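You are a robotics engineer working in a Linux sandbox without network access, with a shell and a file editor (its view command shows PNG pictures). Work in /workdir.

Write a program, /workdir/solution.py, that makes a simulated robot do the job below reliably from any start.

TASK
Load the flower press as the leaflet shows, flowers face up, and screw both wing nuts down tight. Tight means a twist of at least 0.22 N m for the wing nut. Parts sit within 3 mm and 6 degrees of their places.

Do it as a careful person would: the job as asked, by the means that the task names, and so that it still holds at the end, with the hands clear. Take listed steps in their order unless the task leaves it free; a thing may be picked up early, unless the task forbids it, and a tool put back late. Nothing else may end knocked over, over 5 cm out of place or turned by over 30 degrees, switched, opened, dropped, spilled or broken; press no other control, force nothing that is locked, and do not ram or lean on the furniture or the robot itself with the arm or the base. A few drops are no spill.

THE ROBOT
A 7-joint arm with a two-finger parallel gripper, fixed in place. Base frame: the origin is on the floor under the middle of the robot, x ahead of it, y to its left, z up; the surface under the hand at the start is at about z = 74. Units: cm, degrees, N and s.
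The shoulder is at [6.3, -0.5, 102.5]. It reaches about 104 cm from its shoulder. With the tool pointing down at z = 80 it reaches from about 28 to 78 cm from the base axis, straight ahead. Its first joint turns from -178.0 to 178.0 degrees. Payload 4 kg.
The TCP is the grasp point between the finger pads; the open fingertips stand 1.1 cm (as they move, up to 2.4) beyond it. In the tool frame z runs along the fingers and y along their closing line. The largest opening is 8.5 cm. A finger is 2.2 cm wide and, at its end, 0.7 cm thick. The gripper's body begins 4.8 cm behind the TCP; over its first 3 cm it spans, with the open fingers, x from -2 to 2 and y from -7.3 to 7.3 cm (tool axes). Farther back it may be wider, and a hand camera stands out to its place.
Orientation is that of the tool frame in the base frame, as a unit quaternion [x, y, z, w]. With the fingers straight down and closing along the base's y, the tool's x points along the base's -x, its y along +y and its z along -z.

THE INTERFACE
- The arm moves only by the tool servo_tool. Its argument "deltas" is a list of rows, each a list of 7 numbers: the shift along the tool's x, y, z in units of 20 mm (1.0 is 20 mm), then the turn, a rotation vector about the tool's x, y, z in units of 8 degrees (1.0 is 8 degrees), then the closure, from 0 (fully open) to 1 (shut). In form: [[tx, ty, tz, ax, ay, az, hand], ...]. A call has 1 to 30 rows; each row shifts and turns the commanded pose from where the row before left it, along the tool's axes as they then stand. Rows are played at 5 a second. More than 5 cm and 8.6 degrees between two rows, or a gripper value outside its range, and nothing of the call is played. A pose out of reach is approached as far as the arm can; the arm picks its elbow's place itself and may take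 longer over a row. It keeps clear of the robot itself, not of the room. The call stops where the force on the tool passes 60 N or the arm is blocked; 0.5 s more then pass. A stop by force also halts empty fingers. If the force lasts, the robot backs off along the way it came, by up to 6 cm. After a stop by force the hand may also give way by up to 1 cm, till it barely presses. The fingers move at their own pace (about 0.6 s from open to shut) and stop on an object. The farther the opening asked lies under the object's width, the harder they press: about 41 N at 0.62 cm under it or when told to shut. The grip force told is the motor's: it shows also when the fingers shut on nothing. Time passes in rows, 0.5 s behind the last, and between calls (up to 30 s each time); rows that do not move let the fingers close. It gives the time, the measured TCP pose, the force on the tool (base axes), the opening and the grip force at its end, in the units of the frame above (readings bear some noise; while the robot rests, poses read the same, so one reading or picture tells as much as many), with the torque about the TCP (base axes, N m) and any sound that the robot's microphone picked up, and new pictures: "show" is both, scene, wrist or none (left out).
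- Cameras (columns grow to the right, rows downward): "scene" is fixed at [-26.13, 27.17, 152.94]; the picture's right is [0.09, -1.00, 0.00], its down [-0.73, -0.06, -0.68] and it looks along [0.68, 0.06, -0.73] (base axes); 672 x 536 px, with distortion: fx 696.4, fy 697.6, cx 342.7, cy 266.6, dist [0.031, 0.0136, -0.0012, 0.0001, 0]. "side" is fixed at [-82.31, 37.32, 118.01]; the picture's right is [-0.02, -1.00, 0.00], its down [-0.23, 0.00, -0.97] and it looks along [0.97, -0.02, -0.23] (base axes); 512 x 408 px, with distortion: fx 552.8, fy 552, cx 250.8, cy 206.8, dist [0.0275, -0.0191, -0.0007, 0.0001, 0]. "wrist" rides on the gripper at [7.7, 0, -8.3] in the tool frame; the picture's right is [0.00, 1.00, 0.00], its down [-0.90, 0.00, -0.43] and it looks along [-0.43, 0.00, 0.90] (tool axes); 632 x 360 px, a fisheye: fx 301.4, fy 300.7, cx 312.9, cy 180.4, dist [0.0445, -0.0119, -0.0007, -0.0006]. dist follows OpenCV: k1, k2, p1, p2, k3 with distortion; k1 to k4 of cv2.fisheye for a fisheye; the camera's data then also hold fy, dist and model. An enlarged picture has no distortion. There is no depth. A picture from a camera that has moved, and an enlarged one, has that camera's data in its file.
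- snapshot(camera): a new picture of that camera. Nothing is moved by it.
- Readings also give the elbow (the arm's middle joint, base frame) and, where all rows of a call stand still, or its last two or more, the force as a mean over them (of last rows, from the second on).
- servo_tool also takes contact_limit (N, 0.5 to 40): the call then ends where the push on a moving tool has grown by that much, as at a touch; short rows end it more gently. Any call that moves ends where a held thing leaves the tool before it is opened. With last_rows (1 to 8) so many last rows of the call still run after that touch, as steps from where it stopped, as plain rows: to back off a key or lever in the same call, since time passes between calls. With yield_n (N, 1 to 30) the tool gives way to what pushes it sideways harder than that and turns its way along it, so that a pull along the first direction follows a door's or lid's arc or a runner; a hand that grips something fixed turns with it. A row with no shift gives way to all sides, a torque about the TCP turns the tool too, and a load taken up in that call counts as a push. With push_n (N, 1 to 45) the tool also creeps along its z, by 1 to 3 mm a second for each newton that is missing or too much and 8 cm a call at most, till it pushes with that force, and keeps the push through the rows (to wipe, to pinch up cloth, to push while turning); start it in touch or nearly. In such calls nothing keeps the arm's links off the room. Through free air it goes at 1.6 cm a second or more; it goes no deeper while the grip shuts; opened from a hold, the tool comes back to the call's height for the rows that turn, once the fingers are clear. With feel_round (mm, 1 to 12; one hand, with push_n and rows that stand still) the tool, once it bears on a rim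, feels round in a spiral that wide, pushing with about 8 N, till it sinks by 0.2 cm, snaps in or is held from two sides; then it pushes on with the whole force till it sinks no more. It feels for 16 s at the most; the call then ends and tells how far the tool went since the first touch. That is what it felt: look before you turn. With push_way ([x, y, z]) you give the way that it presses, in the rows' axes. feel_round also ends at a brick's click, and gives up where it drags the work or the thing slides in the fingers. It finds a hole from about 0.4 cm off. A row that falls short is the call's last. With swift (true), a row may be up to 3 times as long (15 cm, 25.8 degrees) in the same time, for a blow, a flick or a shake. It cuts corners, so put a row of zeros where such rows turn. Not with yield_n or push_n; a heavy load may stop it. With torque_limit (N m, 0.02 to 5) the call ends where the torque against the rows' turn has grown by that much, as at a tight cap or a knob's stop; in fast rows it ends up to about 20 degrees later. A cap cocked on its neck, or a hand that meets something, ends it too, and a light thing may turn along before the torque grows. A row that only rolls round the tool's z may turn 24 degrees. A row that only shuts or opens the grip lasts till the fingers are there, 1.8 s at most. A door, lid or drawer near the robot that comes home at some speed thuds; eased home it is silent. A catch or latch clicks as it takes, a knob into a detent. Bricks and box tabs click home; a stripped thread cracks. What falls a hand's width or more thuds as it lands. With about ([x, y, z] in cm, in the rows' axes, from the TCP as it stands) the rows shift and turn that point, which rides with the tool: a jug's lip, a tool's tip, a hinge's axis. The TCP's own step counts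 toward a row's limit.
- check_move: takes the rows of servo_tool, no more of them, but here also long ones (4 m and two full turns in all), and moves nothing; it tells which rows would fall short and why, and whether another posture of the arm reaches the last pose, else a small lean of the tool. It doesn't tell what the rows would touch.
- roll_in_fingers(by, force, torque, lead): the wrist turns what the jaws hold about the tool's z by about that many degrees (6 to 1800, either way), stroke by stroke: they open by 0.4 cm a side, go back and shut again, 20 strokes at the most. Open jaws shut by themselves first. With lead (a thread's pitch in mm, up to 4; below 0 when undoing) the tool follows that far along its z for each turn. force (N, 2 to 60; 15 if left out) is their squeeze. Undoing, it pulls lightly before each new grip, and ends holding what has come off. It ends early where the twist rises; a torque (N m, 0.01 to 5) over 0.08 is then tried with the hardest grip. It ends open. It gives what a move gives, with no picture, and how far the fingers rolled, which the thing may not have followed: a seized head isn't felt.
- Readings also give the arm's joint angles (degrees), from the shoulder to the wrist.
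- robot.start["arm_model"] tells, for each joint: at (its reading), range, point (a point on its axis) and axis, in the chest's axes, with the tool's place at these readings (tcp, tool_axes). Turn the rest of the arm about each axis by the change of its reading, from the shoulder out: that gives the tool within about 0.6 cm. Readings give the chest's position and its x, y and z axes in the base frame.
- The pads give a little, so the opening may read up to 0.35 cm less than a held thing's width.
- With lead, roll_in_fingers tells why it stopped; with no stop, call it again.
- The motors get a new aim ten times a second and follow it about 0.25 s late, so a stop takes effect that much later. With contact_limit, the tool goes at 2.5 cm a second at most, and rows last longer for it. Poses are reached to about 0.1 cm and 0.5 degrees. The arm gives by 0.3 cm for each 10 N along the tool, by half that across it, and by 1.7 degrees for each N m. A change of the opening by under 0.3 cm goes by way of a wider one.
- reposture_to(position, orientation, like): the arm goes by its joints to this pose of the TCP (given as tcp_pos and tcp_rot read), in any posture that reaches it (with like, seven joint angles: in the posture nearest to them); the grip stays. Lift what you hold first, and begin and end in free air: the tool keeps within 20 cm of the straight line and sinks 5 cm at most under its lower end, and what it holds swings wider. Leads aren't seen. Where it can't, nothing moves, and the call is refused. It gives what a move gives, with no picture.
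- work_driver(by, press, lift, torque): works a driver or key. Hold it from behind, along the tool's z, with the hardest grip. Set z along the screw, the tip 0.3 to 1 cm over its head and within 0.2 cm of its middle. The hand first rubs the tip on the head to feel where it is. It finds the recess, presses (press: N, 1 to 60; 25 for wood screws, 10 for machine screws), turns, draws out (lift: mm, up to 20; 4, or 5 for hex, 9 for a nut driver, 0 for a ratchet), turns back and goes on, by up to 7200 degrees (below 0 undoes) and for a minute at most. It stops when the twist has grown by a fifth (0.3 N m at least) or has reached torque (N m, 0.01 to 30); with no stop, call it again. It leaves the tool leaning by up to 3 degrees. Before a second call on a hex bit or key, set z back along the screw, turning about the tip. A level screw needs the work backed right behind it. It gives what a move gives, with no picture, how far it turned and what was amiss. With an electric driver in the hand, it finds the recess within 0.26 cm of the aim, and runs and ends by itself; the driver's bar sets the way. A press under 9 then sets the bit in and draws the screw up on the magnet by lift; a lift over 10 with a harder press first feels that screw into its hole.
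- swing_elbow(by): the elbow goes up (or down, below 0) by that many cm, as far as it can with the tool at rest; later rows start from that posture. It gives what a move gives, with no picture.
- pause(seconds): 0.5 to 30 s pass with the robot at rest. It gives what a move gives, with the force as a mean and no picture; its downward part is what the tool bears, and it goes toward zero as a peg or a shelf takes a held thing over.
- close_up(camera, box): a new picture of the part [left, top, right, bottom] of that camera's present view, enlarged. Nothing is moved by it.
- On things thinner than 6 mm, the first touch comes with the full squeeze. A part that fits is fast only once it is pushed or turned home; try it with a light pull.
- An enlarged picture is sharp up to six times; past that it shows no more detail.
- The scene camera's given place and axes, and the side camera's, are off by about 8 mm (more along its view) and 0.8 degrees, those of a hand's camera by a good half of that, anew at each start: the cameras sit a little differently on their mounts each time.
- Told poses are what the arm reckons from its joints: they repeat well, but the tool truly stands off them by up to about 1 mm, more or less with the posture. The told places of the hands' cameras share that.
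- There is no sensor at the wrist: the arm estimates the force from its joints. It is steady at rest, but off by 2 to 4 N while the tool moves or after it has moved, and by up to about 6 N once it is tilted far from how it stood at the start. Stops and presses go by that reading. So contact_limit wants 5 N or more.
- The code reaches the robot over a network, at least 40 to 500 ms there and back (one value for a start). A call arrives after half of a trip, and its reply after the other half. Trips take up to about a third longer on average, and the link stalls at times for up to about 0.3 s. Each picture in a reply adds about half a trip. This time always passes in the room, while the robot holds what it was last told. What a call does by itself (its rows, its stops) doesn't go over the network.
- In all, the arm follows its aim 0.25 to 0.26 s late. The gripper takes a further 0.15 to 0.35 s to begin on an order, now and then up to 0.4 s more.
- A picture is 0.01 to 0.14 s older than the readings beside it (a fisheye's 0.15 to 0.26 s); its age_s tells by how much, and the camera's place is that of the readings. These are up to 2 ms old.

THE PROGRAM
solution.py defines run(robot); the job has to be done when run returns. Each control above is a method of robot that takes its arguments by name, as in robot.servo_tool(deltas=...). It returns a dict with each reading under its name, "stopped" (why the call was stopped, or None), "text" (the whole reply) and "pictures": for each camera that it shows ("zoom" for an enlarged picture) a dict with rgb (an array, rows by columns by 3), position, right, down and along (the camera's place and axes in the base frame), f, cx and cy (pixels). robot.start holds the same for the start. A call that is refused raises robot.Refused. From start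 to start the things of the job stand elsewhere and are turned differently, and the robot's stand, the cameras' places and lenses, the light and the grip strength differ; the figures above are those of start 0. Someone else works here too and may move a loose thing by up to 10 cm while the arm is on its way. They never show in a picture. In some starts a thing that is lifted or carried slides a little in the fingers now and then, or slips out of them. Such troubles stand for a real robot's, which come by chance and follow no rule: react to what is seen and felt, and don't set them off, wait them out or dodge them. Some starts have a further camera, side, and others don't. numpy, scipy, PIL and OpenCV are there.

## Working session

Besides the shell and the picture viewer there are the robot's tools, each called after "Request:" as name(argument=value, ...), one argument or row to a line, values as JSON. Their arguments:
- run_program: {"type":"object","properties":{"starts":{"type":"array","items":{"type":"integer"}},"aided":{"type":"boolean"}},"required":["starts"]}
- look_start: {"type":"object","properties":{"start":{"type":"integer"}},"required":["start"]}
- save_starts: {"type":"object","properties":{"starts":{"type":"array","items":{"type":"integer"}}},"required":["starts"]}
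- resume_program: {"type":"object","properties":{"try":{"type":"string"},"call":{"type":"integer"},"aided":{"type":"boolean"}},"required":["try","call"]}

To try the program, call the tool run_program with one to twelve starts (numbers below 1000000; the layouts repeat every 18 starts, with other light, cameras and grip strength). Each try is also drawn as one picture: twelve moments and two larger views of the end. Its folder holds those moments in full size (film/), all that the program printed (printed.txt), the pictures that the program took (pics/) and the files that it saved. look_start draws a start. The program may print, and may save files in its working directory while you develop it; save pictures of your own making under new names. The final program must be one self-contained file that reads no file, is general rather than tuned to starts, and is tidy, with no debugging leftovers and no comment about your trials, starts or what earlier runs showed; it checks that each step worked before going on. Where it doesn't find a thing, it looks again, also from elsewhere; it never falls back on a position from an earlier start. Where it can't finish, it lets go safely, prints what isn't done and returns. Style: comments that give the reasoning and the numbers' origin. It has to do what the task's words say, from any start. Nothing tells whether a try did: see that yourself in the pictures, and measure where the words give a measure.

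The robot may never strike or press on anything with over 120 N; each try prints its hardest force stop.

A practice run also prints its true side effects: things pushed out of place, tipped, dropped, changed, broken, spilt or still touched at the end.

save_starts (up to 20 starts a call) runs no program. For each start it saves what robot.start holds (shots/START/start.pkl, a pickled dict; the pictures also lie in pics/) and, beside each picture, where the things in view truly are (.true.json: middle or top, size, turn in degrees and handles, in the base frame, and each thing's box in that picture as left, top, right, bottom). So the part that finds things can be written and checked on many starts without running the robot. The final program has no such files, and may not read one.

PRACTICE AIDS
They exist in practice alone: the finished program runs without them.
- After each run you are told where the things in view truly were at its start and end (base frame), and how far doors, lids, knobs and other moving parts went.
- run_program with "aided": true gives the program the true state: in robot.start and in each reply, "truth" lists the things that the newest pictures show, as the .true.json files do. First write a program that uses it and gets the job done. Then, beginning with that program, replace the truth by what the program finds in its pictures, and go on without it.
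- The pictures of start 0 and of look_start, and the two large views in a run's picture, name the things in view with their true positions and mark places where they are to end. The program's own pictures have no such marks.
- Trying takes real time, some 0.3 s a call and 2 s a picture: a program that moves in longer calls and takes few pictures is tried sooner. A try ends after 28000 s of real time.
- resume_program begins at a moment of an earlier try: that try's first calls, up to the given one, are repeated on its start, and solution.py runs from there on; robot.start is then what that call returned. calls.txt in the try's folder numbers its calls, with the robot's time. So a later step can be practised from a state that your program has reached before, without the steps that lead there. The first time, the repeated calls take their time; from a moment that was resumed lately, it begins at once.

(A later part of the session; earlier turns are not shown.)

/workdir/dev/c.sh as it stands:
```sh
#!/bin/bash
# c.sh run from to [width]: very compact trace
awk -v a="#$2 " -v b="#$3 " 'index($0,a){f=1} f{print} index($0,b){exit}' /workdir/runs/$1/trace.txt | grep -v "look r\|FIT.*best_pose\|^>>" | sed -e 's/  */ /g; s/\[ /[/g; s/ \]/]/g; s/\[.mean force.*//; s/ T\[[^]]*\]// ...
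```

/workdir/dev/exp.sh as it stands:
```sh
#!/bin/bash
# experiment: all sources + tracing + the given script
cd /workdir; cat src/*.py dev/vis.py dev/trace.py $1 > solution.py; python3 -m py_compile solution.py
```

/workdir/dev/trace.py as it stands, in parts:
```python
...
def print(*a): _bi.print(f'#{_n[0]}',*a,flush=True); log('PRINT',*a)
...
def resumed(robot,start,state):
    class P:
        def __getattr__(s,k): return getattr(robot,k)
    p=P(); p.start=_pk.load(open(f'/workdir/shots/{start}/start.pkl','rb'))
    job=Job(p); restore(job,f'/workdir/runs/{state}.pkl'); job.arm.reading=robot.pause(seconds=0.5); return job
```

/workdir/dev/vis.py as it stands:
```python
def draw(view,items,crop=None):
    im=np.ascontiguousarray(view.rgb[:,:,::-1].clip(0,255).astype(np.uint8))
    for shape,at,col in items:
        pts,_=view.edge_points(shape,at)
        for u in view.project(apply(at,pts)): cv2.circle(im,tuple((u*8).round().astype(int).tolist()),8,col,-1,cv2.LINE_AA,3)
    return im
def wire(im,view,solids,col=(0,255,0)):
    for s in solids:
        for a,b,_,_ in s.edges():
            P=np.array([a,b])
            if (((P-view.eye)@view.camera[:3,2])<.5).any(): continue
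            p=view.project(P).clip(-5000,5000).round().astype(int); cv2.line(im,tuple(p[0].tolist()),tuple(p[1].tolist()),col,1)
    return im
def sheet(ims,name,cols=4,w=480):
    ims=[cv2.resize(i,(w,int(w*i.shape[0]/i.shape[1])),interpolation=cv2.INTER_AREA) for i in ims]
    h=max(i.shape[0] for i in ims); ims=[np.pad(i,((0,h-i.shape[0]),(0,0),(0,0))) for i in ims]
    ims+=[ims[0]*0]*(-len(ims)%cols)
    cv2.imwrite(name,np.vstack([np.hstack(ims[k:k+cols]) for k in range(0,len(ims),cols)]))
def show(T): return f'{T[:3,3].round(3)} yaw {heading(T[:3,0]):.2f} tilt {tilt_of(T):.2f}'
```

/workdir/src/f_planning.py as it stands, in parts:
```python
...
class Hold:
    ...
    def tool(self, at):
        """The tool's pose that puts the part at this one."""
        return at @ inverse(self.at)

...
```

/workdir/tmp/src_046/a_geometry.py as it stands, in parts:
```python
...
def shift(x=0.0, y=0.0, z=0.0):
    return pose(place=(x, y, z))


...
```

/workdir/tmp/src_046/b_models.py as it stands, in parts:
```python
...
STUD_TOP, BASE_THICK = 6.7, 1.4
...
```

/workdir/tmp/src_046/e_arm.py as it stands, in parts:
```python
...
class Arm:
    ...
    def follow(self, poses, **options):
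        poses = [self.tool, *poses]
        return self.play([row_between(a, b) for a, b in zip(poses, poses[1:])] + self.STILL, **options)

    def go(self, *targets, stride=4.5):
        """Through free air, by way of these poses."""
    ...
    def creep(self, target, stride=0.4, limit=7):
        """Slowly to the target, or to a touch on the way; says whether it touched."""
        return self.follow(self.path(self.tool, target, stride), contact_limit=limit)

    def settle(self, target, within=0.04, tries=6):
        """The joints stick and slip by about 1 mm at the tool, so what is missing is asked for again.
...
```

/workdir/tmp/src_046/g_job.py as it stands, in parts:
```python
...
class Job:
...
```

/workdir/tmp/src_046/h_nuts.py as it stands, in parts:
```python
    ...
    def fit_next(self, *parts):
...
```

Request:
run_program(
  starts=[84,85,86,87,88,89,90,91,92,93,94,100],
)

```text
start 84: the program ran to its end; ended at 1186 s after 510 calls; force stops 0; side effects: none; picture: runs/046_start84/film.png
truly, at the start (base frame, cm): felt pad middle [14.3, 42.6, 76.2], turned -45.0 degrees; yellow flower card middle [51.8, 16.4, 76.1], turned -45.0 degrees; felt pad middle [19.9, 48.2, 76.2], turned -45.0 degrees; blue flower card middle [46.1, 10.7, 76.1], turned -45.0 degrees; felt pad middle [25.6, 53.9, 76.2], turned -45.0 degrees; pink flower card middle [57.4, 22.1, 76.1], turned -45.0 degrees; felt pad middle [31.3, 59.5, 76.2], turned -45.0 degrees; press lid middle [63.1, 27.7, 76.5], turned -45.0 degrees; rubber buffer middle [33.0, 69.1, 75.6], turned 77.0 degrees; washer middle [34.1, 34.5, 76.2], turned 135.0 degrees; rubber buffer middle [70.2, 32.5, 75.6], turned -132.0 degrees; washer middle [38.0, 30.5, 76.2],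 turned 135.0 degrees; wing nut middle [49.7, 41.4, 76.1], turned 173.0 degrees; wing nut middle [28.9, 23.4, 76.1], turned -15.0 degrees; press base middle [42.8, 39.2, 78.5], turned -45.0 degrees; press board middle [46.3, 42.8, 75.1], turned -45.0 degrees
truly, at the end (base frame, cm): felt pad middle [42.8, 39.3, 78.9], turned -45.0 degrees; yellow flower card middle [42.8, 39.3, 77.1], turned -45.0 degrees; felt pad middle [42.8, 39.3, 78.2], turned -45.0 degrees; blue flower card middle [42.8, 39.4, 77.8], turned -45.0 degrees; felt pad middle [42.8, 39.3, 76.8], turned -45.0 degrees; pink flower card middle [42.9, 39.3, 78.5], turned -45.0 degrees; felt pad middle [42.7, 39.3, 77.5], turned -45.0 degrees; press lid middle [42.8, 39.3, 79.6], turned -45.0 degrees; rubber buffer middle [38.6, 43.4, 80.5], turned 71.0 degrees; washer middle [38.6, 43.5, 81.0], turned 128.0 degrees; rubber buffer middle [46.9, 35.1, 80.5], turned -148.0 degrees; washer middle [46.9, 35.1, 81.0], turned 127.0 degrees; wing nut middle [38.6, 43.5, 82.0], turned -145.0 degrees; wing nut middle [46.9, 35.1, 82.0], turned 123.0 degrees; press base middle [42.8, 39.3, 78.5], turned -45.0 degrees; press board middle [46.3, 42.8, 75.1], turned -45.0 degrees
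#509 The press is loaded and both wing nuts are tight.
#510 end cpu 127

start 85: the program ran to its end; ended at 978 s after 525 calls; force stops 0; side effects: none; picture: runs/046_start85/film.png
truly, at the start (base frame, cm): felt pad middle [24.9, 46.1, 76.2], turned -45.0 degrees; yellow flower card middle [62.4, 19.9, 76.1], turned -45.0 degrees; felt pad middle [30.5, 51.8, 76.2], turned -45.0 degrees; blue flower card middle [56.7, 14.3, 76.1], turned -45.0 degrees; felt pad middle [36.2, 57.4, 76.2], turned -45.0 degrees; pink flower card middle [68.0, 25.6, 76.1], turned -45.0 degrees; felt pad middle [41.9, 63.1, 76.2], turned -45.0 degrees; press lid middle [73.7, 31.3, 76.5], turned -45.0 degrees; rubber buffer middle [46.7, 27.5, 75.6], turned 99.0 degrees; washer middle [44.7, 38.0, 76.2], turned 135.0 degrees; rubber buffer middle [80.5, 35.0, 75.6], turned 118.0 degrees; washer middle [48.6, 34.1, 76.2], turned 135.0 degrees; wing nut middle [58.4, 49.8, 76.1], turned 63.0 degrees; wing nut middle [41.3, 22.5, 75.1], turned 22.0 degrees; press base middle [53.4, 42.8, 78.5], turned -45.0 degrees; press board middle [56.9, 46.3, 75.1], turned -45.0 degrees
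truly, at the end (base frame, cm): felt pad middle [53.5, 42.9, 78.9], turned -45.0 degrees; yellow flower card middle [53.5, 42.9, 77.1], turned -45.0 degrees; felt pad middle [53.5, 42.9, 78.2], turned -45.0 degrees; blue flower card middle [53.5, 42.9, 77.8], turned -45.0 degrees; felt pad middle [53.4, 42.9, 76.8], turned -45.0 degrees; pink flower card middle [53.5, 42.9, 78.5], turned -45.0 degrees; felt pad middle [53.4, 42.9, 77.5], turned -45.0 degrees; press lid middle [53.4, 43.0, 79.6], turned -45.0 degrees; rubber buffer middle [49.3, 47.0, 80.5], turned 102.0 degrees; washer middle [49.3, 47.1, 81.0], turned 120.0 degrees; rubber buffer middle [57.6, 38.7, 80.5], turned 116.0 degrees; washer middle [57.6, 38.7, 81.0], turned 128.0 degrees; wing nut middle [49.2, 47.0, 82.0], turned 126.0 degrees; wing nut middle [57.6, 38.7, 82.0], turned 13.0 degrees; press base middle [53.4, 42.9, 78.5], turned -45.0 degrees; press board middle [56.9, 46.3, 75.1], turned -45.0 degrees
#524 The press is loaded and both wing nuts are tight.
#525 end cpu 130

start 86: the program ran to its end; ended at 1014 s after 544 calls; force stops 0; side effects: none; picture: runs/046_start86/film.png
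truly, at the start (base frame, cm): felt pad middle [21.4, 35.5, 76.2], turned -45.0 degrees; yellow flower card middle [58.8, 9.3, 76.1], turned -45.0 degrees; felt pad middle [27.0, 41.2, 76.2], turned -45.0 degrees; blue flower card middle [53.2, 3.7, 76.1], turned -45.0 degrees; felt pad middle [32.7, 46.8, 76.2], turned -45.0 degrees; pink flower card middle [64.5, 15.0, 76.1], turned -45.0 degrees; felt pad middle [38.3, 52.5, 76.2], turned -45.0 degrees; press lid middle [70.1, 20.6, 76.5], turned -45.0 degrees; rubber buffer middle [40.7, 32.1, 75.6], turned 109.0 degrees; washer middle [41.2, 27.4, 76.2], turned 135.0 degrees; rubber buffer middle [46.0, 45.3, 75.6], turned 48.0 degrees; washer middle [45.1, 23.5, 76.2], turned 135.0 degrees; wing nut middle [48.9, 21.1, 76.1], turned -57.0 degrees; wing nut middle [38.5, 24.5, 76.1], turned -14.0 degrees; press base middle [49.9, 32.2, 78.5], turned -45.0 degrees; press board middle [53.4, 35.7, 75.1], turned -45.0 degrees
truly, at the end (base frame, cm): felt pad middle [49.8, 32.2, 78.9], turned -45.0 degrees; yellow flower card middle [49.8, 32.3, 77.1], turned -45.0 degrees; felt pad middle [49.8, 32.2, 78.2], turned -45.0 degrees; blue flower card middle [49.8, 32.3, 77.8], turned -45.0 degrees; felt pad middle [49.8, 32.3, 76.8], turned -45.0 degrees; pink flower card middle [49.8, 32.2, 78.5], turned -45.0 degrees; felt pad middle [49.8, 32.2, 77.5], turned -45.0 degrees; press lid middle [49.8, 32.3, 79.6], turned -45.0 degrees; rubber buffer middle [54.1, 28.1, 80.5], turned 95.0 degrees; washer middle [45.7, 36.4, 81.0], turned 134.0 degrees; rubber buffer middle [45.7, 36.4, 80.5], turned 52.0 degrees; washer middle [54.1, 28.1, 81.0], turned 148.0 degrees; wing nut middle [54.1, 28.1, 82.0], turned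 -65.0 degrees; wing nut middle [45.7, 36.4, 82.0], turned 119.0 degrees; press base middle [49.9, 32.2, 78.5], turned -45.0 degrees; press board middle [53.4, 35.7, 75.1], turned -45.0 degrees
#219 Trying again: the buffer is no longer where it was.
#543 The press is loaded and both wing nuts are tight.
#544 end cpu 133

start 87: the program ran to its end; ended at 1281 s after 625 calls; force stops 0; side effects: none; picture: runs/046_start87/film.png
truly, at the start (base frame, cm): felt pad middle [17.8, 39.0, 76.2], turned -45.0 degrees; yellow flower card middle [55.3, 12.9, 76.1], turned -45.0 degrees; felt pad middle [23.5, 44.7, 76.2], turned -45.0 degrees; blue flower card middle [49.6, 7.2, 76.1], turned -45.0 degrees; felt pad middle [29.1, 50.3, 76.2], turned -45.0 degrees; pink flower card middle [61.0, 18.5, 76.1], turned -45.0 degrees; felt pad middle [34.8, 56.0, 76.2], turned -45.0 degrees; press lid middle [66.6, 24.2, 76.5], turned -45.0 degrees; rubber buffer middle [57.7, 36.9, 75.6], turned -85.0 degrees; washer middle [37.6, 31.0, 76.2], turned 135.0 degrees; rubber buffer middle [43.6, 49.2, 75.6], turned -168.0 degrees; washer middle [41.6, 27.0, 76.2], turned 135.0 degrees; wing nut middle [27.7, 25.9, 76.1], turned 144.0 degrees; wing nut middle [32.2, 28.0, 76.1], turned 78.0 degrees; press base middle [46.3, 35.7, 78.5], turned -45.0 degrees; press board middle [49.9, 39.2, 75.1], turned -45.0 degrees
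truly, at the end (base frame, cm): felt pad middle [46.3, 35.9, 78.9], turned -45.0 degrees; yellow flower card middle [46.3, 35.8, 77.1], turned -45.0 degrees; felt pad middle [46.3, 35.8, 78.2], turned -45.0 degrees; blue flower card middle [46.3, 35.9, 77.8], turned -45.0 degrees; felt pad middle [46.4, 35.8, 76.8], turned -45.0 degrees; pink flower card middle [46.3, 35.8, 78.5], turned -45.0 degrees; felt pad middle [46.3, 35.9, 77.5], turned -45.0 degrees; press lid middle [46.3, 35.9, 79.6], turned -45.0 degrees; rubber buffer middle [50.5, 31.7, 80.5], turned -80.0 degrees; washer middle [42.2, 39.9, 81.0], turned 141.0 degrees; rubber buffer middle [42.1, 40.0, 80.5], turned 180.0 degrees; washer middle [50.5, 31.6, 81.0], turned 143.0 degrees; wing nut middle [50.5, 31.6, 82.0], turned -73.0 degrees; wing nut middle [42.1, 40.0, 82.0], turned -157.0 degrees; press base middle [46.3, 35.8, 78.5], turned -45.0 degrees; press board middle [49.9, 39.3, 75.1], turned -45.0 degrees
#180 Trying again: the felt pad has slipped from the fingers.
#285 Trying again: the buffer is no longer where it was.
#492 Trying again: the arm stopped short (stopped in row 25: the held thing left the tool; the commanded pose is now the measured one).
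#624 The press is loaded and both wing nuts are tight.
#625 end cpu 160

start 88: the program ran to its end; ended at 933 s after 505 calls; force stops 0; side effects: none; picture: runs/046_start88/film.png
truly, at the start (base frame, cm): felt pad middle [21.4, 35.5, 76.2], turned -45.0 degrees; yellow flower card middle [58.8, 9.3, 76.1], turned -45.0 degrees; felt pad middle [27.0, 41.2, 76.2], turned -45.0 degrees; blue flower card middle [53.2, 3.7, 76.1], turned -45.0 degrees; felt pad middle [32.7, 46.8, 76.2], turned -45.0 degrees; pink flower card middle [64.5, 15.0, 76.1], turned -45.0 degrees; felt pad middle [38.3, 52.5, 76.2], turned -45.0 degrees; press lid middle [70.1, 20.6, 76.5], turned -45.0 degrees; rubber buffer middle [62.9, 31.6, 75.6], turned -62.0 degrees; washer middle [41.2, 27.4, 76.2], turned 135.0 degrees; rubber buffer middle [41.3, 33.2, 75.6], turned 0.0 degrees; washer middle [45.1, 23.5, 76.2], turned 135.0 degrees; wing nut middle [50.6, 15.1, 76.1], turned 35.0 degrees; wing nut middle [59.4, 23.6, 76.1], turned 54.0 degrees; press base middle [49.9, 32.2, 78.5], turned -45.0 degrees
truly, at the end (base frame, cm): felt pad middle [49.9, 32.2, 78.9], turned -45.0 degrees; yellow flower card middle [49.9, 32.2, 77.1], turned -45.0 degrees; felt pad middle [49.9, 32.2, 78.2], turned -45.0 degrees; blue flower card middle [49.9, 32.2, 77.8], turned -44.0 degrees; felt pad middle [49.9, 32.1, 76.8], turned -45.0 degrees; pink flower card middle [49.9, 32.2, 78.5], turned -45.0 degrees; felt pad middle [49.9, 32.2, 77.5], turned -45.0 degrees; press lid middle [49.9, 32.1, 79.6], turned -45.0 degrees; rubber buffer middle [54.1, 28.1, 80.5], turned -75.0 degrees; washer middle [45.7, 36.3, 81.0], turned 130.0 degrees; rubber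 buffer middle [45.7, 36.3, 80.5], turned -9.0 degrees; washer middle [54.1, 28.1, 81.0], turned 128.0 degrees; wing nut middle [54.1, 28.0, 82.0], turned 102.0 degrees; wing nut middle [45.7, 36.3, 82.0], turned -156.0 degrees; press base middle [49.9, 32.2, 78.5], turned -45.0 degrees; press board middle [53.4, 35.7, 75.1], turned -45.0 degrees
#504 The press is loaded and both wing nuts are tight.
#505 end cpu 129

start 89: the program ran to its end; ended at 1183 s after 564 calls; force stops 0; side effects: none; picture: runs/046_start89/film.png
truly, at the start (base frame, cm): felt pad middle [28.4, 42.6, 76.2], turned -45.0 degrees; yellow flower card middle [65.9, 16.4, 76.1], turned -45.0 degrees; felt pad middle [34.1, 48.2, 76.2], turned -45.0 degrees; blue flower card middle [60.2, 10.7, 76.1], turned -45.0 degrees; felt pad middle [39.7, 53.9, 76.2], turned -45.0 degrees; pink flower card middle [71.6, 22.1, 76.1], turned -45.0 degrees; felt pad middle [45.4, 59.5, 76.2], turned -45.0 degrees; press lid middle [77.2, 27.7, 76.5], turned -45.0 degrees; rubber buffer middle [56.3, 22.9, 75.6], turned -4.0 degrees; washer middle [48.2, 34.5, 76.2], turned 135.0 degrees; rubber buffer middle [68.7, 36.4, 75.6], turned 100.0 degrees; washer middle [52.2, 30.5, 76.2], turned 135.0 degrees; wing nut middle [38.2, 30.3, 76.1], turned -119.0 degrees; wing nut middle [46.1, 22.1, 76.1], turned 169.0 degrees
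truly, at the end (base frame, cm): felt pad middle [56.9, 39.2, 78.9], turned -45.0 degrees; yellow flower card middle [57.0, 39.2, 77.1], turned -44.0 degrees; felt pad middle [56.9, 39.2, 78.2], turned -44.0 degrees; blue flower card middle [57.0, 39.3, 77.8], turned -45.0 degrees; felt pad middle [56.9, 39.2, 76.8], turned -45.0 degrees; pink flower card middle [56.9, 39.2, 78.5], turned -45.0 degrees; felt pad middle [57.0, 39.3, 77.5], turned -45.0 degrees; press lid middle [56.9, 39.3, 79.6], turned -45.0 degrees; rubber buffer middle [61.1, 35.2, 80.5], turned -10.0 degrees; washer middle [52.8, 43.5, 81.0], turned 131.0 degrees; rubber buffer middle [52.8, 43.5, 80.5], turned 88.0 degrees; washer middle [61.1, 35.2, 81.0], turned 130.0 degrees; wing nut middle [52.8, 43.4, 82.0], turned -66.0 degrees; wing nut middle [61.1, 35.1, 82.0], turned -70.0 degrees; press base middle [56.9, 39.3, 78.5], turned -45.0 degrees; press board middle [60.5, 42.8, 75.1], turned -45.0 degrees
#82 Trying again: the arm stopped short (stopped in row 7: the held thing left the tool; the commanded pose is now the measured one).
#563 The press is loaded and both wing nuts are tight.
#564 end cpu 176

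start 90: the program ran to its end; ended at 1006 s after 528 calls; force stops 0; side effects: none; picture: runs/046_start90/film.png
truly, at the start (base frame, cm): felt pad middle [17.8, 39.0, 76.2], turned -45.0 degrees; yellow flower card middle [55.3, 12.9, 76.1], turned -45.0 degrees; felt pad middle [23.5, 44.7, 76.2], turned -45.0 degrees; blue flower card middle [49.6, 7.2, 76.1], turned -45.0 degrees; felt pad middle [29.1, 50.3, 76.2], turned -45.0 degrees; pink flower card middle [61.0, 18.5, 76.1], turned -45.0 degrees; felt pad middle [34.8, 56.0, 76.2], turned -45.0 degrees; press lid middle [66.6, 24.2, 76.5], turned -45.0 degrees; rubber buffer middle [23.9, 26.0, 74.9], turned 126.0 degrees; washer middle [37.6, 31.0, 76.2], turned 135.0 degrees; rubber buffer middle [48.9, 22.8, 75.6], turned -49.0 degrees; washer middle [41.6, 27.0, 76.2], turned 135.0 degrees; wing nut middle [34.6, 39.9, 76.1], turned 174.0 degrees; wing nut middle [36.6, 15.7, 76.1], turned -44.0 degrees
truly, at the end (base frame, cm): felt pad middle [46.3, 35.8, 78.9], turned -45.0 degrees; yellow flower card middle [46.4, 35.8, 77.1], turned -45.0 degrees; felt pad middle [46.3, 35.8, 78.2], turned -45.0 degrees; blue flower card middle [46.3, 35.8, 77.8], turned -45.0 degrees; felt pad middle [46.4, 35.7, 76.8], turned -45.0 degrees; pink flower card middle [46.3, 35.8, 78.5], turned -45.0 degrees; felt pad middle [46.3, 35.8, 77.5], turned -45.0 degrees; press lid middle [46.3, 35.7, 79.6], turned -45.0 degrees; rubber buffer middle [50.5, 31.7, 80.5], turned 122.0 degrees; washer middle [42.2, 39.9, 81.0], turned 129.0 degrees; rubber buffer middle [42.2, 39.9, 80.5], turned -43.0 degrees; washer middle [50.5, 31.7, 81.0], turned 126.0 degrees; wing nut middle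 [42.1, 39.9, 82.0], turned -30.0 degrees; wing nut middle [50.5, 31.6, 82.0], turned -58.0 degrees; press base middle [46.3, 35.8, 78.5], turned -45.0 degrees; press board middle [49.9, 39.2, 75.1], turned -45.0 degrees
#527 The press is loaded and both wing nuts are tight.
#528 end cpu 130

start 91: the program ran to its end; ended at 953 s after 514 calls; force stops 0; side effects: none; picture: runs/046_start91/film.png
truly, at the start (base frame, cm): felt pad middle [24.9, 39.0, 76.2], turned -45.0 degrees; yellow flower card middle [62.4, 12.9, 76.1], turned -45.0 degrees; felt pad middle [30.5, 44.7, 76.2], turned -45.0 degrees; blue flower card middle [56.7, 7.2, 76.1], turned -45.0 degrees; felt pad middle [36.2, 50.3, 76.2], turned -45.0 degrees; pink flower card middle [68.0, 18.5, 76.1], turned -45.0 degrees; felt pad middle [41.9, 56.0, 76.2], turned -45.0 degrees; press lid middle [73.7, 24.2, 76.5], turned -45.0 degrees; rubber buffer middle [50.7, 45.7, 75.6], turned 125.0 degrees; washer middle [44.7, 31.0, 76.2], turned 135.0 degrees; rubber buffer middle [60.5, 39.0, 75.6], turned -86.0 degrees; washer middle [48.6, 27.0, 76.2], turned 135.0 degrees; wing nut middle [36.2, 30.8, 76.1], turned -176.0 degrees; wing nut middle [73.4, 10.3, 76.1], turned -140.0 degrees
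truly, at the end (base frame, cm): felt pad middle [53.4, 35.7, 78.9], turned -45.0 degrees; yellow flower card middle [53.5, 35.8, 77.1], turned -45.0 degrees; felt pad middle [53.5, 35.8, 78.2], turned -45.0 degrees; blue flower card middle [53.5, 35.8, 77.8], turned -45.0 degrees; felt pad middle [53.5, 35.8, 76.8], turned -45.0 degrees; pink flower card middle [53.5, 35.8, 78.5], turned -45.0 degrees; felt pad middle [53.5, 35.8, 77.5], turned -45.0 degrees; press lid middle [53.5, 35.8, 79.6], turned -45.0 degrees; rubber buffer middle [49.3, 39.9, 80.5], turned 125.0 degrees; washer middle [49.3, 39.9, 81.0], turned 155.0 degrees; rubber buffer middle [57.6, 31.6, 80.5], turned -63.0 degrees; washer middle [57.7, 31.6, 81.0], turned 130.0 degrees; wing nut middle [49.3, 39.9, 82.0], turned -64.0 degrees; wing nut middle [57.6, 31.6, 82.0], turned -78.0 degrees; press base middle [53.4, 35.8, 78.5], turned -45.0 degrees; press board middle [56.9, 39.3, 75.1], turned -45.0 degrees
#513 The press is loaded and both wing nuts are tight.
#514 end cpu 127

start 92: the program ran to its end; ended at 1160 s after 514 calls; force stops 0; side effects: none; picture: runs/046_start92/film.png
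truly, at the start (base frame, cm): felt pad middle [21.4, 49.6, 76.2], turned -45.0 degrees; yellow flower card middle [58.8, 23.5, 76.1], turned -45.0 degrees; felt pad middle [27.0, 55.3, 76.2], turned -45.0 degrees; blue flower card middle [53.2, 17.8, 76.1], turned -45.0 degrees; felt pad middle [32.7, 61.0, 76.2], turned -45.0 degrees; pink flower card middle [64.5, 29.1, 76.1], turned -45.0 degrees; felt pad middle [38.3, 66.6, 76.2], turned -45.0 degrees; press lid middle [70.1, 34.8, 76.5], turned -45.0 degrees; rubber buffer middle [29.1, 39.4, 75.6], turned -154.0 degrees; washer middle [41.2, 41.6, 76.2], turned 135.0 degrees; rubber buffer middle [58.8, 37.8, 75.6], turned 142.0 degrees; washer middle [45.1, 37.6, 76.2], turned 135.0 degrees; wing nut middle [35.1, 43.0, 76.1], turned -60.0 degrees; wing nut middle [47.0, 57.7, 76.1], turned 132.0 degrees; press base middle [49.9, 46.3, 78.5], turned -45.0 degrees; press board middle [53.4, 49.9, 75.1], turned -45.0 degrees
truly, at the end (base frame, cm): felt pad middle [49.9, 46.4, 78.9], turned -45.0 degrees; yellow flower card middle [49.8, 46.5, 77.1], turned -45.0 degrees; felt pad middle [49.9, 46.4, 78.2], turned -45.0 degrees; blue flower card middle [49.8, 46.4, 77.8], turned -45.0 degrees; felt pad middle [49.9, 46.4, 76.8], turned -45.0 degrees; pink flower card middle [49.9, 46.4, 78.5], turned -45.0 degrees; felt pad middle [49.8, 46.4, 77.5], turned -45.0 degrees; press lid middle [49.9, 46.4, 79.6], turned -45.0 degrees; rubber buffer middle [54.0, 42.2, 80.5], turned -154.0 degrees; washer middle [45.7, 50.6, 81.0], turned 119.0 degrees; rubber buffer middle [45.7, 50.6, 80.5], turned 128.0 degrees; washer middle [54.0, 42.2, 81.0], turned 142.0 degrees; wing nut middle [54.0, 42.2, 82.0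], turned -62.0 degrees; wing nut middle [45.7, 50.5, 82.0], turned 132.0 degrees; press base middle [49.9, 46.4, 78.5], turned -45.0 degrees; press board middle [53.4, 49.9, 75.1], turned -45.0 degrees
#513 The press is loaded and both wing nuts are tight.
#514 end cpu 124

start 93: the program ran to its end; ended at 925 s after 488 calls; force stops 0; side effects: none; picture: runs/046_start93/film.png
truly, at the start (base frame, cm): felt pad middle [14.3, 49.6, 76.2], turned -45.0 degrees; yellow flower card middle [51.8, 23.5, 76.1], turned -45.0 degrees; felt pad middle [19.9, 55.3, 76.2], turned -45.0 degrees; blue flower card middle [46.1, 17.8, 76.1], turned -45.0 degrees; felt pad middle [25.6, 61.0, 76.2], turned -45.0 degrees; pink flower card middle [57.4, 29.1, 76.1], turned -45.0 degrees; felt pad middle [31.3, 66.6, 76.2], turned -45.0 degrees; press lid middle [63.1, 34.8, 76.5], turned -45.0 degrees; rubber buffer middle [45.5, 31.6, 75.6], turned -67.0 degrees; washer middle [34.1, 41.6, 76.2], turned 135.0 degrees; rubber buffer middle [31.5, 25.8, 74.4], turned -36.0 degrees; washer middle [38.0, 37.6, 76.2], turned 135.0 degrees; wing nut middle [26.7, 29.9, 74.9], turned -17.0 degrees; wing nut middle [22.1, 34.8, 75.1], turned 25.0 degrees; press base middle [42.8, 46.3, 78.5], turned -45.0 degrees; press board middle [46.3, 49.9, 75.1], turned -45.0 degrees
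truly, at the end (base frame, cm): felt pad middle [42.7, 46.4, 78.9], turned -46.0 degrees; yellow flower card middle [42.7, 46.4, 77.1], turned -45.0 degrees; felt pad middle [42.7, 46.4, 78.2], turned -46.0 degrees; blue flower card middle [42.7, 46.4, 77.8], turned -46.0 degrees; felt pad middle [42.7, 46.4, 76.8], turned -45.0 degrees; pink flower card middle [42.7, 46.4, 78.5], turned -46.0 degrees; felt pad middle [42.7, 46.4, 77.5], turned -46.0 degrees; press lid middle [42.7, 46.4, 79.6], turned -46.0 degrees; rubber buffer middle [38.6, 50.6, 80.5], turned -84.0 degrees; washer middle [38.6, 50.6, 81.0], turned 124.0 degrees; rubber buffer middle [46.9, 42.2, 80.5], turned -42.0 degrees; washer middle [46.8, 42.2, 81.0], turned 145.0 degrees; wing nut middle [38.6, 50.6, 82.0], turned 53.0 degrees; wing nut middle [46.9, 42.2, 82.0], turned 37.0 degrees; press base middle [42.7, 46.4, 78.5], turned -45.0 degrees; press board middle [46.3, 49.9, 75.1], turned -45.0 degrees
#487 The press is loaded and both wing nuts are tight.
#488 end cpu 131

start 94: the program ran to its end; ended at 1021 s after 551 calls; force stops 0; side effects: none; picture: runs/046_start94/film.png
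truly, at the start (base frame, cm): felt pad middle [17.8, 39.0, 76.2], turned -45.0 degrees; yellow flower card middle [55.3, 12.9, 76.1], turned -45.0 degrees; felt pad middle [23.5, 44.7, 76.2], turned -45.0 degrees; blue flower card middle [49.6, 7.2, 76.1], turned -45.0 degrees; felt pad middle [29.1, 50.3, 76.2], turned -45.0 degrees; pink flower card middle [61.0, 18.5, 76.1], turned -45.0 degrees; felt pad middle [34.8, 56.0, 76.2], turned -45.0 degrees; press lid middle [66.6, 24.2, 76.5], turned -45.0 degrees; rubber buffer middle [57.4, 36.6, 75.6], turned -126.0 degrees; washer middle [37.6, 31.0, 76.2], turned 135.0 degrees; rubber buffer middle [52.5, 37.5, 75.6], turned 160.0 degrees; washer middle [41.6, 27.0, 76.2], turned 135.0 degrees; wing nut middle [34.9, 40.6, 76.1], turned -51.0 degrees; wing nut middle [25.6, 27.2, 76.1], turned 89.0 degrees; press base middle [46.3, 35.7, 78.5], turned -45.0 degrees; press board middle [49.9, 39.2, 75.1], turned -45.0 degrees
truly, at the end (base frame, cm): felt pad middle [46.3, 35.8, 78.9], turned -45.0 degrees; yellow flower card middle [46.4, 35.7, 77.1], turned -44.0 degrees; felt pad middle [46.3, 35.7, 78.2], turned -45.0 degrees; blue flower card middle [46.3, 35.8, 77.8], turned -44.0 degrees; felt pad middle [46.4, 35.7, 76.8], turned -44.0 degrees; pink flower card middle [46.3, 35.7, 78.5], turned -45.0 degrees; felt pad middle [46.3, 35.8, 77.5], turned -45.0 degrees; press lid middle [46.3, 35.7, 79.6], turned -45.0 degrees; rubber buffer middle [50.5, 31.7, 80.5], turned -128.0 degrees; washer middle [42.1, 39.9, 81.0], turned 130.0 degrees; rubber buffer middle [42.2, 39.9, 80.5], turned 148.0 degrees; washer middle [50.6, 31.7, 81.0], turned 129.0 degrees; wing nut middle [42.1, 39.9, 82.0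], turned 40.0 degrees; wing nut middle [50.5, 31.6, 82.0], turned 119.0 degrees; press base middle [46.3, 35.7, 78.5], turned -45.0 degrees; press board middle [49.9, 39.3, 75.1], turned -45.0 degrees
#124 Trying again: the arm stopped short (stopped in row 10: the held thing left the tool; the commanded pose is now the measured one).
#550 The press is loaded and both wing nuts are tight.
#551 end cpu 161

start 100: the program ran to its end; ended at 1477 s after 758 calls; force stops 0; side effects: none; picture: runs/046_start100/film.png
truly, at the start (base frame, cm): felt pad middle [17.8, 53.2, 76.2], turned -45.0 degrees; yellow flower card middle [55.3, 27.0, 76.1], turned -45.0 degrees; felt pad middle [23.5, 58.8, 76.2], turned -45.0 degrees; blue flower card middle [49.6, 21.4, 76.1], turned -45.0 degrees; felt pad middle [29.1, 64.5, 76.2], turned -45.0 degrees; pink flower card middle [61.0, 32.7, 76.1], turned -45.0 degrees; felt pad middle [34.8, 70.1, 76.2], turned -45.0 degrees; press lid middle [66.6, 38.3, 76.5], turned -45.0 degrees; rubber buffer middle [40.0, 37.2, 75.6], turned 58.0 degrees; washer middle [37.6, 45.1, 76.2], turned 135.0 degrees; rubber buffer middle [35.9, 48.4, 75.6], turned -167.0 degrees; washer middle [41.6, 41.2, 76.2], turned 135.0 degrees; wing nut middle [39.5, 26.4, 76.1], turned -109.0 degrees; wing nut middle [25.2, 38.0, 74.5], turned -67.0 degrees; press base middle [46.3, 49.9, 78.5], turned -45.0 degrees; press board middle [49.9, 53.4, 75.1], turned -45.0 degrees
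truly, at the end (base frame, cm): felt pad middle [46.4, 50.0, 78.9], turned -45.0 degrees; yellow flower card middle [46.3, 50.0, 77.1], turned -45.0 degrees; felt pad middle [46.3, 50.0, 78.2], turned -45.0 degrees; blue flower card middle [46.3, 49.9, 77.8], turned -45.0 degrees; felt pad middle [46.2, 50.0, 76.8], turned -45.0 degrees; pink flower card middle [46.4, 50.0, 78.5], turned -45.0 degrees; felt pad middle [46.3, 50.0, 77.5], turned -45.0 degrees; press lid middle [46.3, 50.0, 79.6], turned -45.0 degrees; rubber buffer middle [50.5, 45.8, 80.5], turned -39.0 degrees; washer middle [42.1, 54.1, 81.0], turned 101.0 degrees; rubber buffer middle [42.2, 54.1, 80.5], turned -179.0 degrees; washer middle [50.5, 45.8, 81.0], turned 124.0 degrees; wing nut middle [42.1, 54.1, 82.0], turned -53.0 degrees; wing nut middle [50.5, 45.8, 82.0], turned 120.0 degrees; press base middle [46.3, 49.9, 78.5], turned -45.0 degrees; press board middle [49.9, 53.4, 75.1], turned -45.0 degrees
#279 Trying again: the buffer does not go onto the studs.
#345 Trying again: the buffer does not go onto the studs.
#573 Trying again: the arm stopped short (stopped in row 14: the held thing left the tool; the commanded pose is now the measured one).
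#757 The press is loaded and both wing nuts are tight.
#758 end cpu 160
```

```bash
cd /workdir; dev/c.sh 046_start100 238 280 150 | grep -v settle | head -70
```

```text
 #238 follow n=11 {'contact_limit': 6} p[42.09, 53.95, 83.33] F[-2.6, -0.4, 2.9] gap 1.82 16.5 
FIT 105 look_in_hand buffer share 0.73 at [-5.90 0.10 5.69] yaw -19.55 tilt 0.36 moved [0.00 0.05 0.05] [-0. 0.1 0.]
FIT 106 look_in_hand buffer share 0.61 at [-5.63 -0.00 6.04] yaw -20.26 tilt 71.73 moved [0.00 0.04 0.09] [1.1 0.1 0.]
FIT 107 look_in_hand buffer share 0.63 at [-5.90 0.03 6.12] yaw -19.67 tilt 38.96 moved [-0.06 0.06 0.00] [-2.2 8.9 0.2]
FIT 108 look_in_hand buffer share 0.69 at [-5.99 0.09 6.11] yaw -19.85 tilt 30.65 moved [-0.06 0.10 0.29] [-0.4 -6.8 -0.2]
FIT 109 look_in_hand buffer share 0.73 at [-5.90 0.1 5.69] yaw -19.42 tilt 0.33 moved [-0.14 0.37 0.39] [-0.1 12.1 0.1]
FIT 110 look_in_hand buffer share 0.73 at [-5.90 0.10 5.69] yaw -19.55 tilt 0.36 moved [0.00 0.05 0.05] [-0. 0.1 0.]
FIT 111 look_in_hand buffer share 0.73 at [-5.90 0.10 5.70] yaw -19.51 tilt 0.38 moved [0.07 -0.09 -0.07] [-0. -11.8 0.]
FIT 112 look_in_hand buffer share 0.69 at [-5.91 0.10 5.71] yaw -19.50 tilt 0.64 moved [0.27 -0.51 -0.61] [-0.3 -23.5 -0.]
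FIT 113 look_in_hand buffer share 0.61 at [-5.09 -0.07 5.28] yaw -18.67 tilt 54.66 moved [0.01 0.26 0.21] [1.4 6.5 0.2]
 #240 follow n=5 {'contact_limit': 7} p[42.11, 53.96, 82.6] F[-1.8, -2.8, 0.2] gap 1.82 15.8 
 #241 grip n=1 p[42.11, 53.96, 82.61] F[-1.7, -2.9, -0.2] gap 3.0 0.0 
 #242 follow n=7 p[42.11, 53.98, 85.64] F[-3.8, -0.8, 1.2] gap 3.0 0.1 
 #243 grip n=1 p[42.1, 53.98, 85.62] F[-2.7, -0.4, 1.0] gap 8.51 0.0 
 #244 follow n=4 p[43.12, 52.16, 88.9] F[-2.4, -1.3, 1.1] gap 8.51 0.0 
FIT 114 check_seated buffer share 0.77 at [-5.88 0.11 4.73] yaw 0.27 tilt 0.11 moved [0.04 0.05 -0.06] [-0.1 -0. 0.]
GRASP buffer w 1.91 open 3.01 tool [4.55 -13.37 2.46] yaw 135.01 tilt 180.00 roll -43 in hand [0. 0. 2.50] yaw 90.00 tilt 180.00 next 0.0
 #246 grip n=1 p[43.12, 52.16, 88.9] F[-1.6, -1.8, 0.4] gap 3.07 0.0 
 #247 follow n=8 p[40.18, 37.13, 80.72] F[-2.8, -0.5, 0.2] gap 3.07 0.1 
FIT 115 take buffer share 0.98 at [4.57 -13.39 -0.06] yaw 45.01 tilt 0.16 moved [-0. -0.03 -0.02] [0.1 0.1 0.]
FIT 116 take buffer share 0.98 at [4.57 -13.39 -0.06] yaw 45.01 tilt 0.16 moved [-0. -0.03 -0.02] [0.1 0.1 0.]
 #249 follow n=12 {'contact_limit': 7} p[40.22, 37.13, 77.73] F[-2.0, -1.0, 1.5] gap 3.07 0.0 
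 #254 grip n=1 p[40.14, 37.16, 77.64] F[-2.4, -0.6, 1.6] gap 1.82 17.0 
 #255 follow n=5 p[40.11, 37.15, 79.13] F[-1.8, 0.1, 0.2] gap 1.82 16.6 
 #256 follow n=13 p[50.66, 44.8, 85.82] F[-2.0, -0.5, 1.1] gap 1.82 16.5 
FIT 117 look_in_hand buffer share 0.88 at [6.67 -0.54 8.19] yaw -50.10 tilt 0.71 moved [0.06 -0.03 0.07] [-0.2 -0.3 -0.]
FIT 118 sight_stud other share 0.80 at [5.90 0.05 -0.00] yaw 0.27 tilt 0.00 moved [-0.00 0.01 0.] [0. 0. 0.]
 #258 follow n=5 p[50.58, 45.81, 84.65] F[-0.5, -1.0, 0.3] gap 1.82 16.9 
 #259 follow n=11 {'contact_limit': 6} p[50.57, 45.8, 84.18] F[-1.5, -1.6, 2.6] gap 1.82 17.2 stopped in row 6: the force on the tool changed by as mu
 #260 follow n=7 p[50.59, 45.78, 86.14] F[-0.5, 0.0, 1.9] gap 1.82 16.8 
 #261 follow n=6 p[50.26, 44.9, 85.87] F[-2.5, -0.4, 0.5] gap 1.82 17.3 
FIT 119 look_in_hand buffer share 0.88 at [6.33 -0.73 8.21] yaw -59.28 tilt 0.10 moved [0.02 0.02 -0.03] [-0.1 -0.2 -0.]
FIT 120 sight_stud other share 0.80 at [5.91 0.07 -0.00] yaw 0.27 tilt 0.00 moved [0.00 -0.01 0.] [0. 0. 0.]
 #263 follow n=5 p[50.59, 45.87, 84.65] F[-2.3, -0.4, 2.5] gap 1.82 17.4 
 #265 follow n=11 {'contact_limit': 6} p[50.56, 45.75, 84.11] F[-1.5, -0.4, 1.8] gap 1.82 16.4 stopped in row 6: the force on the tool changed by as m
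 #266 follow n=7 p[50.58, 45.8, 86.13] F[0.0, -1.3, 1.0] gap 1.82 17.4 
 #267 follow n=6 p[50.33, 44.92, 85.87] F[-2.1, -2.3, 1.4] gap 1.82 17.1 
FIT 121 look_in_hand buffer share 0.88 at [6.36 -0.70 8.23] yaw -59.29 tilt 0.65 moved [-0.01 0.03 0.00] [0.2 -0.1 -0.]
FIT 122 sight_stud other share 0.81 at [5.89 0.04 -0.00] yaw 0.27 tilt 0.00 moved [0.00 -0.00 0.] [0. 0. 0.]
 #269 follow n=5 p[50.56, 45.8, 84.62] F[-1.5, -1.6, 1.4] gap 1.82 17.1 
 #270 follow n=11 {'contact_limit': 6} p[50.52, 45.78, 84.17] F[-2.2, -1.3, 2.8] gap 1.82 17.0 stopped in row 6: the force on the tool changed by as m
 #271 follow n=7 p[50.52, 45.77, 86.14] F[0.0, -0.2, 2.6] gap 1.82 16.6 
 #272 follow n=6 p[50.32, 44.98, 85.9] F[-3.3, 0.2, -0.5] gap 1.82 17.2 
FIT 123 look_in_hand buffer share 0.90 at [6.32 -0.68 8.21] yaw -59.28 tilt 0.54 moved [0.00 -0.00 -0.04] [0.7 -0.1 -0.]
FIT 124 sight_stud other share 0.80 at [5.92 0.06 -0.00] yaw 0.27 tilt 0.00 moved [-0.00 0.00 0.] [0. 0. 0.]
 #274 follow n=5 p[50.64, 45.73, 84.63] F[-0.5, -0.5, 1.6] gap 1.82 17.1 
 #278 follow n=11 {'contact_limit': 6} p[50.6, 45.8, 84.19] F[-1.9, -1.8, 2.3] gap 1.82 17.2 stopped in row 6: the force on the tool changed by as muc
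 #279 follow n=7 p[50.6, 45.78, 86.2] F[-2.0, -2.3, 1.0] gap 1.82 17.4 
!! thread_on: the buffer does not go onto the studs
!! fit_next: the buffer does not go onto the studs
PRINT Trying again: the buffer does not go onto the studs.
 #280 follow n=7 p[50.62, 45.81, 88.19] F[-1.6, -1.3, 0.6] gap 1.82 17.4 
```

```bash
cd /workdir; cat > tmp/s.py <<'EOF'
import glob,re,collections
res=collections.defaultdict(list)
for f in sorted(glob.glob('runs/03[347]_start*/trace.txt')+glob.glob('runs/046_start*/trace.txt')):
    name=None; n=0; first=None
    for l in open(f):
        if l.startswith('GRASP') or l.startswith('>> check_first'):
            if name and n: res[name].append((n,f[5:-10],first))
            name=l.split(' w ')[0][6:]; n=0; first=None
        if l.startswith(('>> slide_down','>> start_nut')): n+=1
        m=re.match(r'\s+#(\d+)',l)
        if m and first is None: first=m[1]
for k,v in res.items(): print(k,collections.Counter(x[0] for x in v),[x for x in v if x[0]>1])
EOF
python tmp/s.py; dev/c.sh 046_start100 318 400 150 | grep -E "GRASP|contact_limit.: 6|sight_stud|PRINT|look_in_hand buffer share 0.[89]"
```

```text
felt pad Counter({1: 182, 2: 8, 4: 6, 3: 1}) [(2, '033_start50', '48'), (2, '033_start51', '132'), (2, '034_start63', '48'), (2, '034_start64', '134'), (3, '034_start66', '168'), (2, '037_start62', '47'), (4, '037_start62', '205'), (4, '037_start62', '270'), (4, '037_start62', '334'), (4, '037_start62', '420'), (4, '037_start62', '478'), (4, '037_start62', '541'), (2, '037_start80', '128'), (2, '046_start89', '182'), (2, '046_start94', '166')]
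yellow card Counter({1: 47}) []
blue card Counter({1: 47, 2: 1}) [(2, '037_start83', '110')]
pink card Counter({1: 47}) []
lid Counter({1: 52, 2: 2}) [(2, '037_start62', '1011'), (2, '046_start89', '255')]
buffer Counter({1: 82, 3: 5, 2: 5, 4: 4}) [(4, '033_start50', '228'), (4, '033_start50', '304'), (3, '033_start61', '238'), (2, '037_start73', '231'), (3, '037_start78', '256'), (2, '037_start78', '297'), (2, '037_start79', '198'), (3, '046_start100', '212'), (4, '046_start100', '246'), (4, '046_start100', '314'), (2, '046_start100', '376'), (3, '046_start87', '238'), (3, '046_start90', '256'), (2, '046_start92', '234')]
washer Counter({1: 90, 2: 2}) [(2, '033_start61', '299'), (2, '037_start83', '310')]
wing nut Counter({1: 88, 2: 1}) [(2, '034_start68', '447')]
FIT 133 look_in_hand buffer share 0.96 at [6.71 -0.40 8.20] yaw -34.45 tilt 2.05 moved [0.04 -0.03 0.01] [-2. 0.3 -0.]
FIT 134 sight_stud other share 0.81 at [5.89 0.07 -0.00] yaw 0.27 tilt 0.00 moved [0.00 -0.00 0.] [0. 0. 0.]
 #326 follow n=11 {'contact_limit': 6} p[50.5, 45.83, 84.22] F[-1.5, -2.1, 2.4] gap 1.91 17.2 stopped in row 6: the force on the tool changed by as mu
FIT 135 look_in_hand buffer share 0.90 at [6.55 -0.42 8.14] yaw -39.79 tilt 0.36 moved [-0.01 0.02 0.01] [0.2 -0.1 -0.]
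FIT 136 sight_stud other share 0.80 at [5.90 0.07 -0.00] yaw 0.27 tilt 0.00 moved [0.01 -0.00 0.] [0. 0. 0.]
 #333 follow n=11 {'contact_limit': 6} p[50.46, 45.81, 84.2] F[-0.9, -1.7, 3.6] gap 1.91 16.9 stopped in row 6: the force on the tool changed by as mu
FIT 137 look_in_hand buffer share 0.95 at [6.59 -0.47 8.19] yaw -39.47 tilt 0.38 moved [0.01 0.02 -0.00] [0.2 -0.3 0.]
FIT 138 sight_stud other share 0.79 at [5.91 0.09 -0.00] yaw 0.27 tilt 0.00 moved [-0.00 -0.01 0.] [0. 0. 0.]
 #338 follow n=11 {'contact_limit': 6} p[50.57, 45.81, 84.25] F[-1.9, -1.5, 2.2] gap 1.91 17.7 stopped in row 6: the force on the tool changed by as m
FIT 139 look_in_hand buffer share 0.92 at [6.52 -0.42 8.15] yaw -39.79 tilt 0.47 moved [0.01 0.03 0.] [-0.1 0.2 -0.]
FIT 140 sight_stud other share 0.80 at [5.88 0.10 -0.00] yaw 0.27 tilt 0.00 moved [0.01 0.00 0.] [0. 0. 0.]
 #344 follow n=11 {'contact_limit': 6} p[50.51, 45.88, 84.26] F[-1.0, -0.9, 2.2] gap 1.91 16.8 stopped in row 6: the force on the tool changed by as m
PRINT Trying again: the buffer does not go onto the studs.
FIT 141 look_in_hand buffer share 0.90 at [5.87 0.16 10.56] yaw -39.31 tilt 0.31 moved [-0.00 0.01 0.01] [0.1 -0.2 -0.]
GRASP buffer w 1.91 open 3.01 tool [0.01 -13.90 2.46] yaw 120.01 tilt 180.00 roll -22 in hand [0. -0. 2.50] yaw 75.00 tilt 180.00 next 0.0
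FIT 151 look_in_hand buffer share 0.95 at [6.29 -0.64 8.30] yaw -64.53 tilt 0.73 moved [0.06 0.00 0.06] [0.6 -0.2 0.]
FIT 152 sight_stud other share 0.79 at [5.90 0.10 -0.00] yaw 0.27 tilt 0.00 moved [0.00 -0.01 0.] [0. 0. 0.]
 #386 follow n=11 {'contact_limit': 6} p[50.59, 45.71, 84.15] F[0.0, 1.0, 2.2] gap 1.75 15.2 stopped in row 6: the force on the tool changed by as muc
FIT 153 look_in_hand buffer share 0.94 at [6.30 -0.67 8.23] yaw -59.53 tilt 0.36 moved [-0.02 0.02 0.00] [-0.2 0.1 0.]
FIT 154 sight_stud other share 0.80 at [5.90 0.07 -0.00] yaw 0.27 tilt 0.00 moved [0.00 0.00 0.] [0. 0. 0.]
 #391 follow n=11 {'contact_limit': 6} p[50.58, 45.71, 83.32] F[-1.6, -0.4, 1.3] gap 1.75 13.8 
FIT 155 look_in_hand buffer share 0.84 at [5.95 0.08 5.66] yaw -59.54 tilt 0.62 moved [0.02 0.01 0.00] [0.3 -0. -0.]
GRASP washer w 1.91 open 3.01 tool [-2.74 -9.44 3.05] yaw 120.01 tilt 180.00 roll -20 in hand [0. -0. 2.15] yaw 75.00 tilt 180.00 next 0.0
```

```bash
cd /workdir; ls runs/046_start100/state*; cat > tmp/x3.py <<'EOF'
def _sd(self,end):
    arm,hold=self.arm,self.held
    rest=max(0.0,self.press[2,3]+STUD_TOP-1-end[2,3]); target=hold.tool(shift(z=rest)@end)
    for k,(dx,dy) in enumerate([(0,0),(.1,0),(-.1,0),(0,.1),(0,-.1),(.07,.07),(-.07,-.07),(.15,0),(-.15,0),(0,.15),(0,-.15)]):
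        t=shift(dx,dy)@target; top=shift(z=1.25)@t
        arm.go(top,stride=1); arm.settle(top)
        hit=arm.creep(t,stride=.2,limit=6); z0=arm.tool[2,3]-t[2,3]; h2=None
        if hit:
            here=arm.tool; n=16; a=np.linspace(0,4*np.pi,n)
            ps=[shift(.1*np.cos(x),.1*np.sin(x),-.35*(i+1)/n)@here for i,x in enumerate(a)]
            h2=arm.follow(ps,contact_limit=12)
        z1=arm.tool[2,3]-t[2,3]; F=arm.reading['contact_force']
        h3=arm.creep(shift(z=t[2,3]-arm.tool[2,3])@arm.tool,stride=.2,limit=6) if hit else None
        print(dx,dy,hit,round(z0,2),h2,round(z1,2),F,h3,round(arm.tool[2,3]-t[2,3],2),(arm.tool[:2,3]-target[:2,3]).round(2),arm.gap)
        arm.go(shift(z=top[2,3]-arm.tool[2,3])@arm.tool,stride=.5)
    raise KeyError
Job.slide_down=_sd
def _run(robot):
    job=resumed(robot,10,'046_start100/state_245')
    try: job.fit_next()
    except KeyError: pass
EOF
dev/exp.sh tmp/x3.py
```

```text
runs/046_start100/state_108.pkl
runs/046_start100/state_130.pkl
runs/046_start100/state_148.pkl
runs/046_start100/state_169.pkl
runs/046_start100/state_188.pkl
runs/046_start100/state_211.pkl
runs/046_start100/state_245.pkl
runs/046_start100/state_313.pkl
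runs/046_start100/state_375.pkl
runs/046_start100/state_398.pkl
runs/046_start100/state_446.pkl
runs/046_start100/state_46.pkl
runs/046_start100/state_469.pkl
runs/046_start100/state_563.pkl
runs/046_start100/state_597.pkl
runs/046_start100/state_67.pkl
runs/046_start100/state_86.pkl
```

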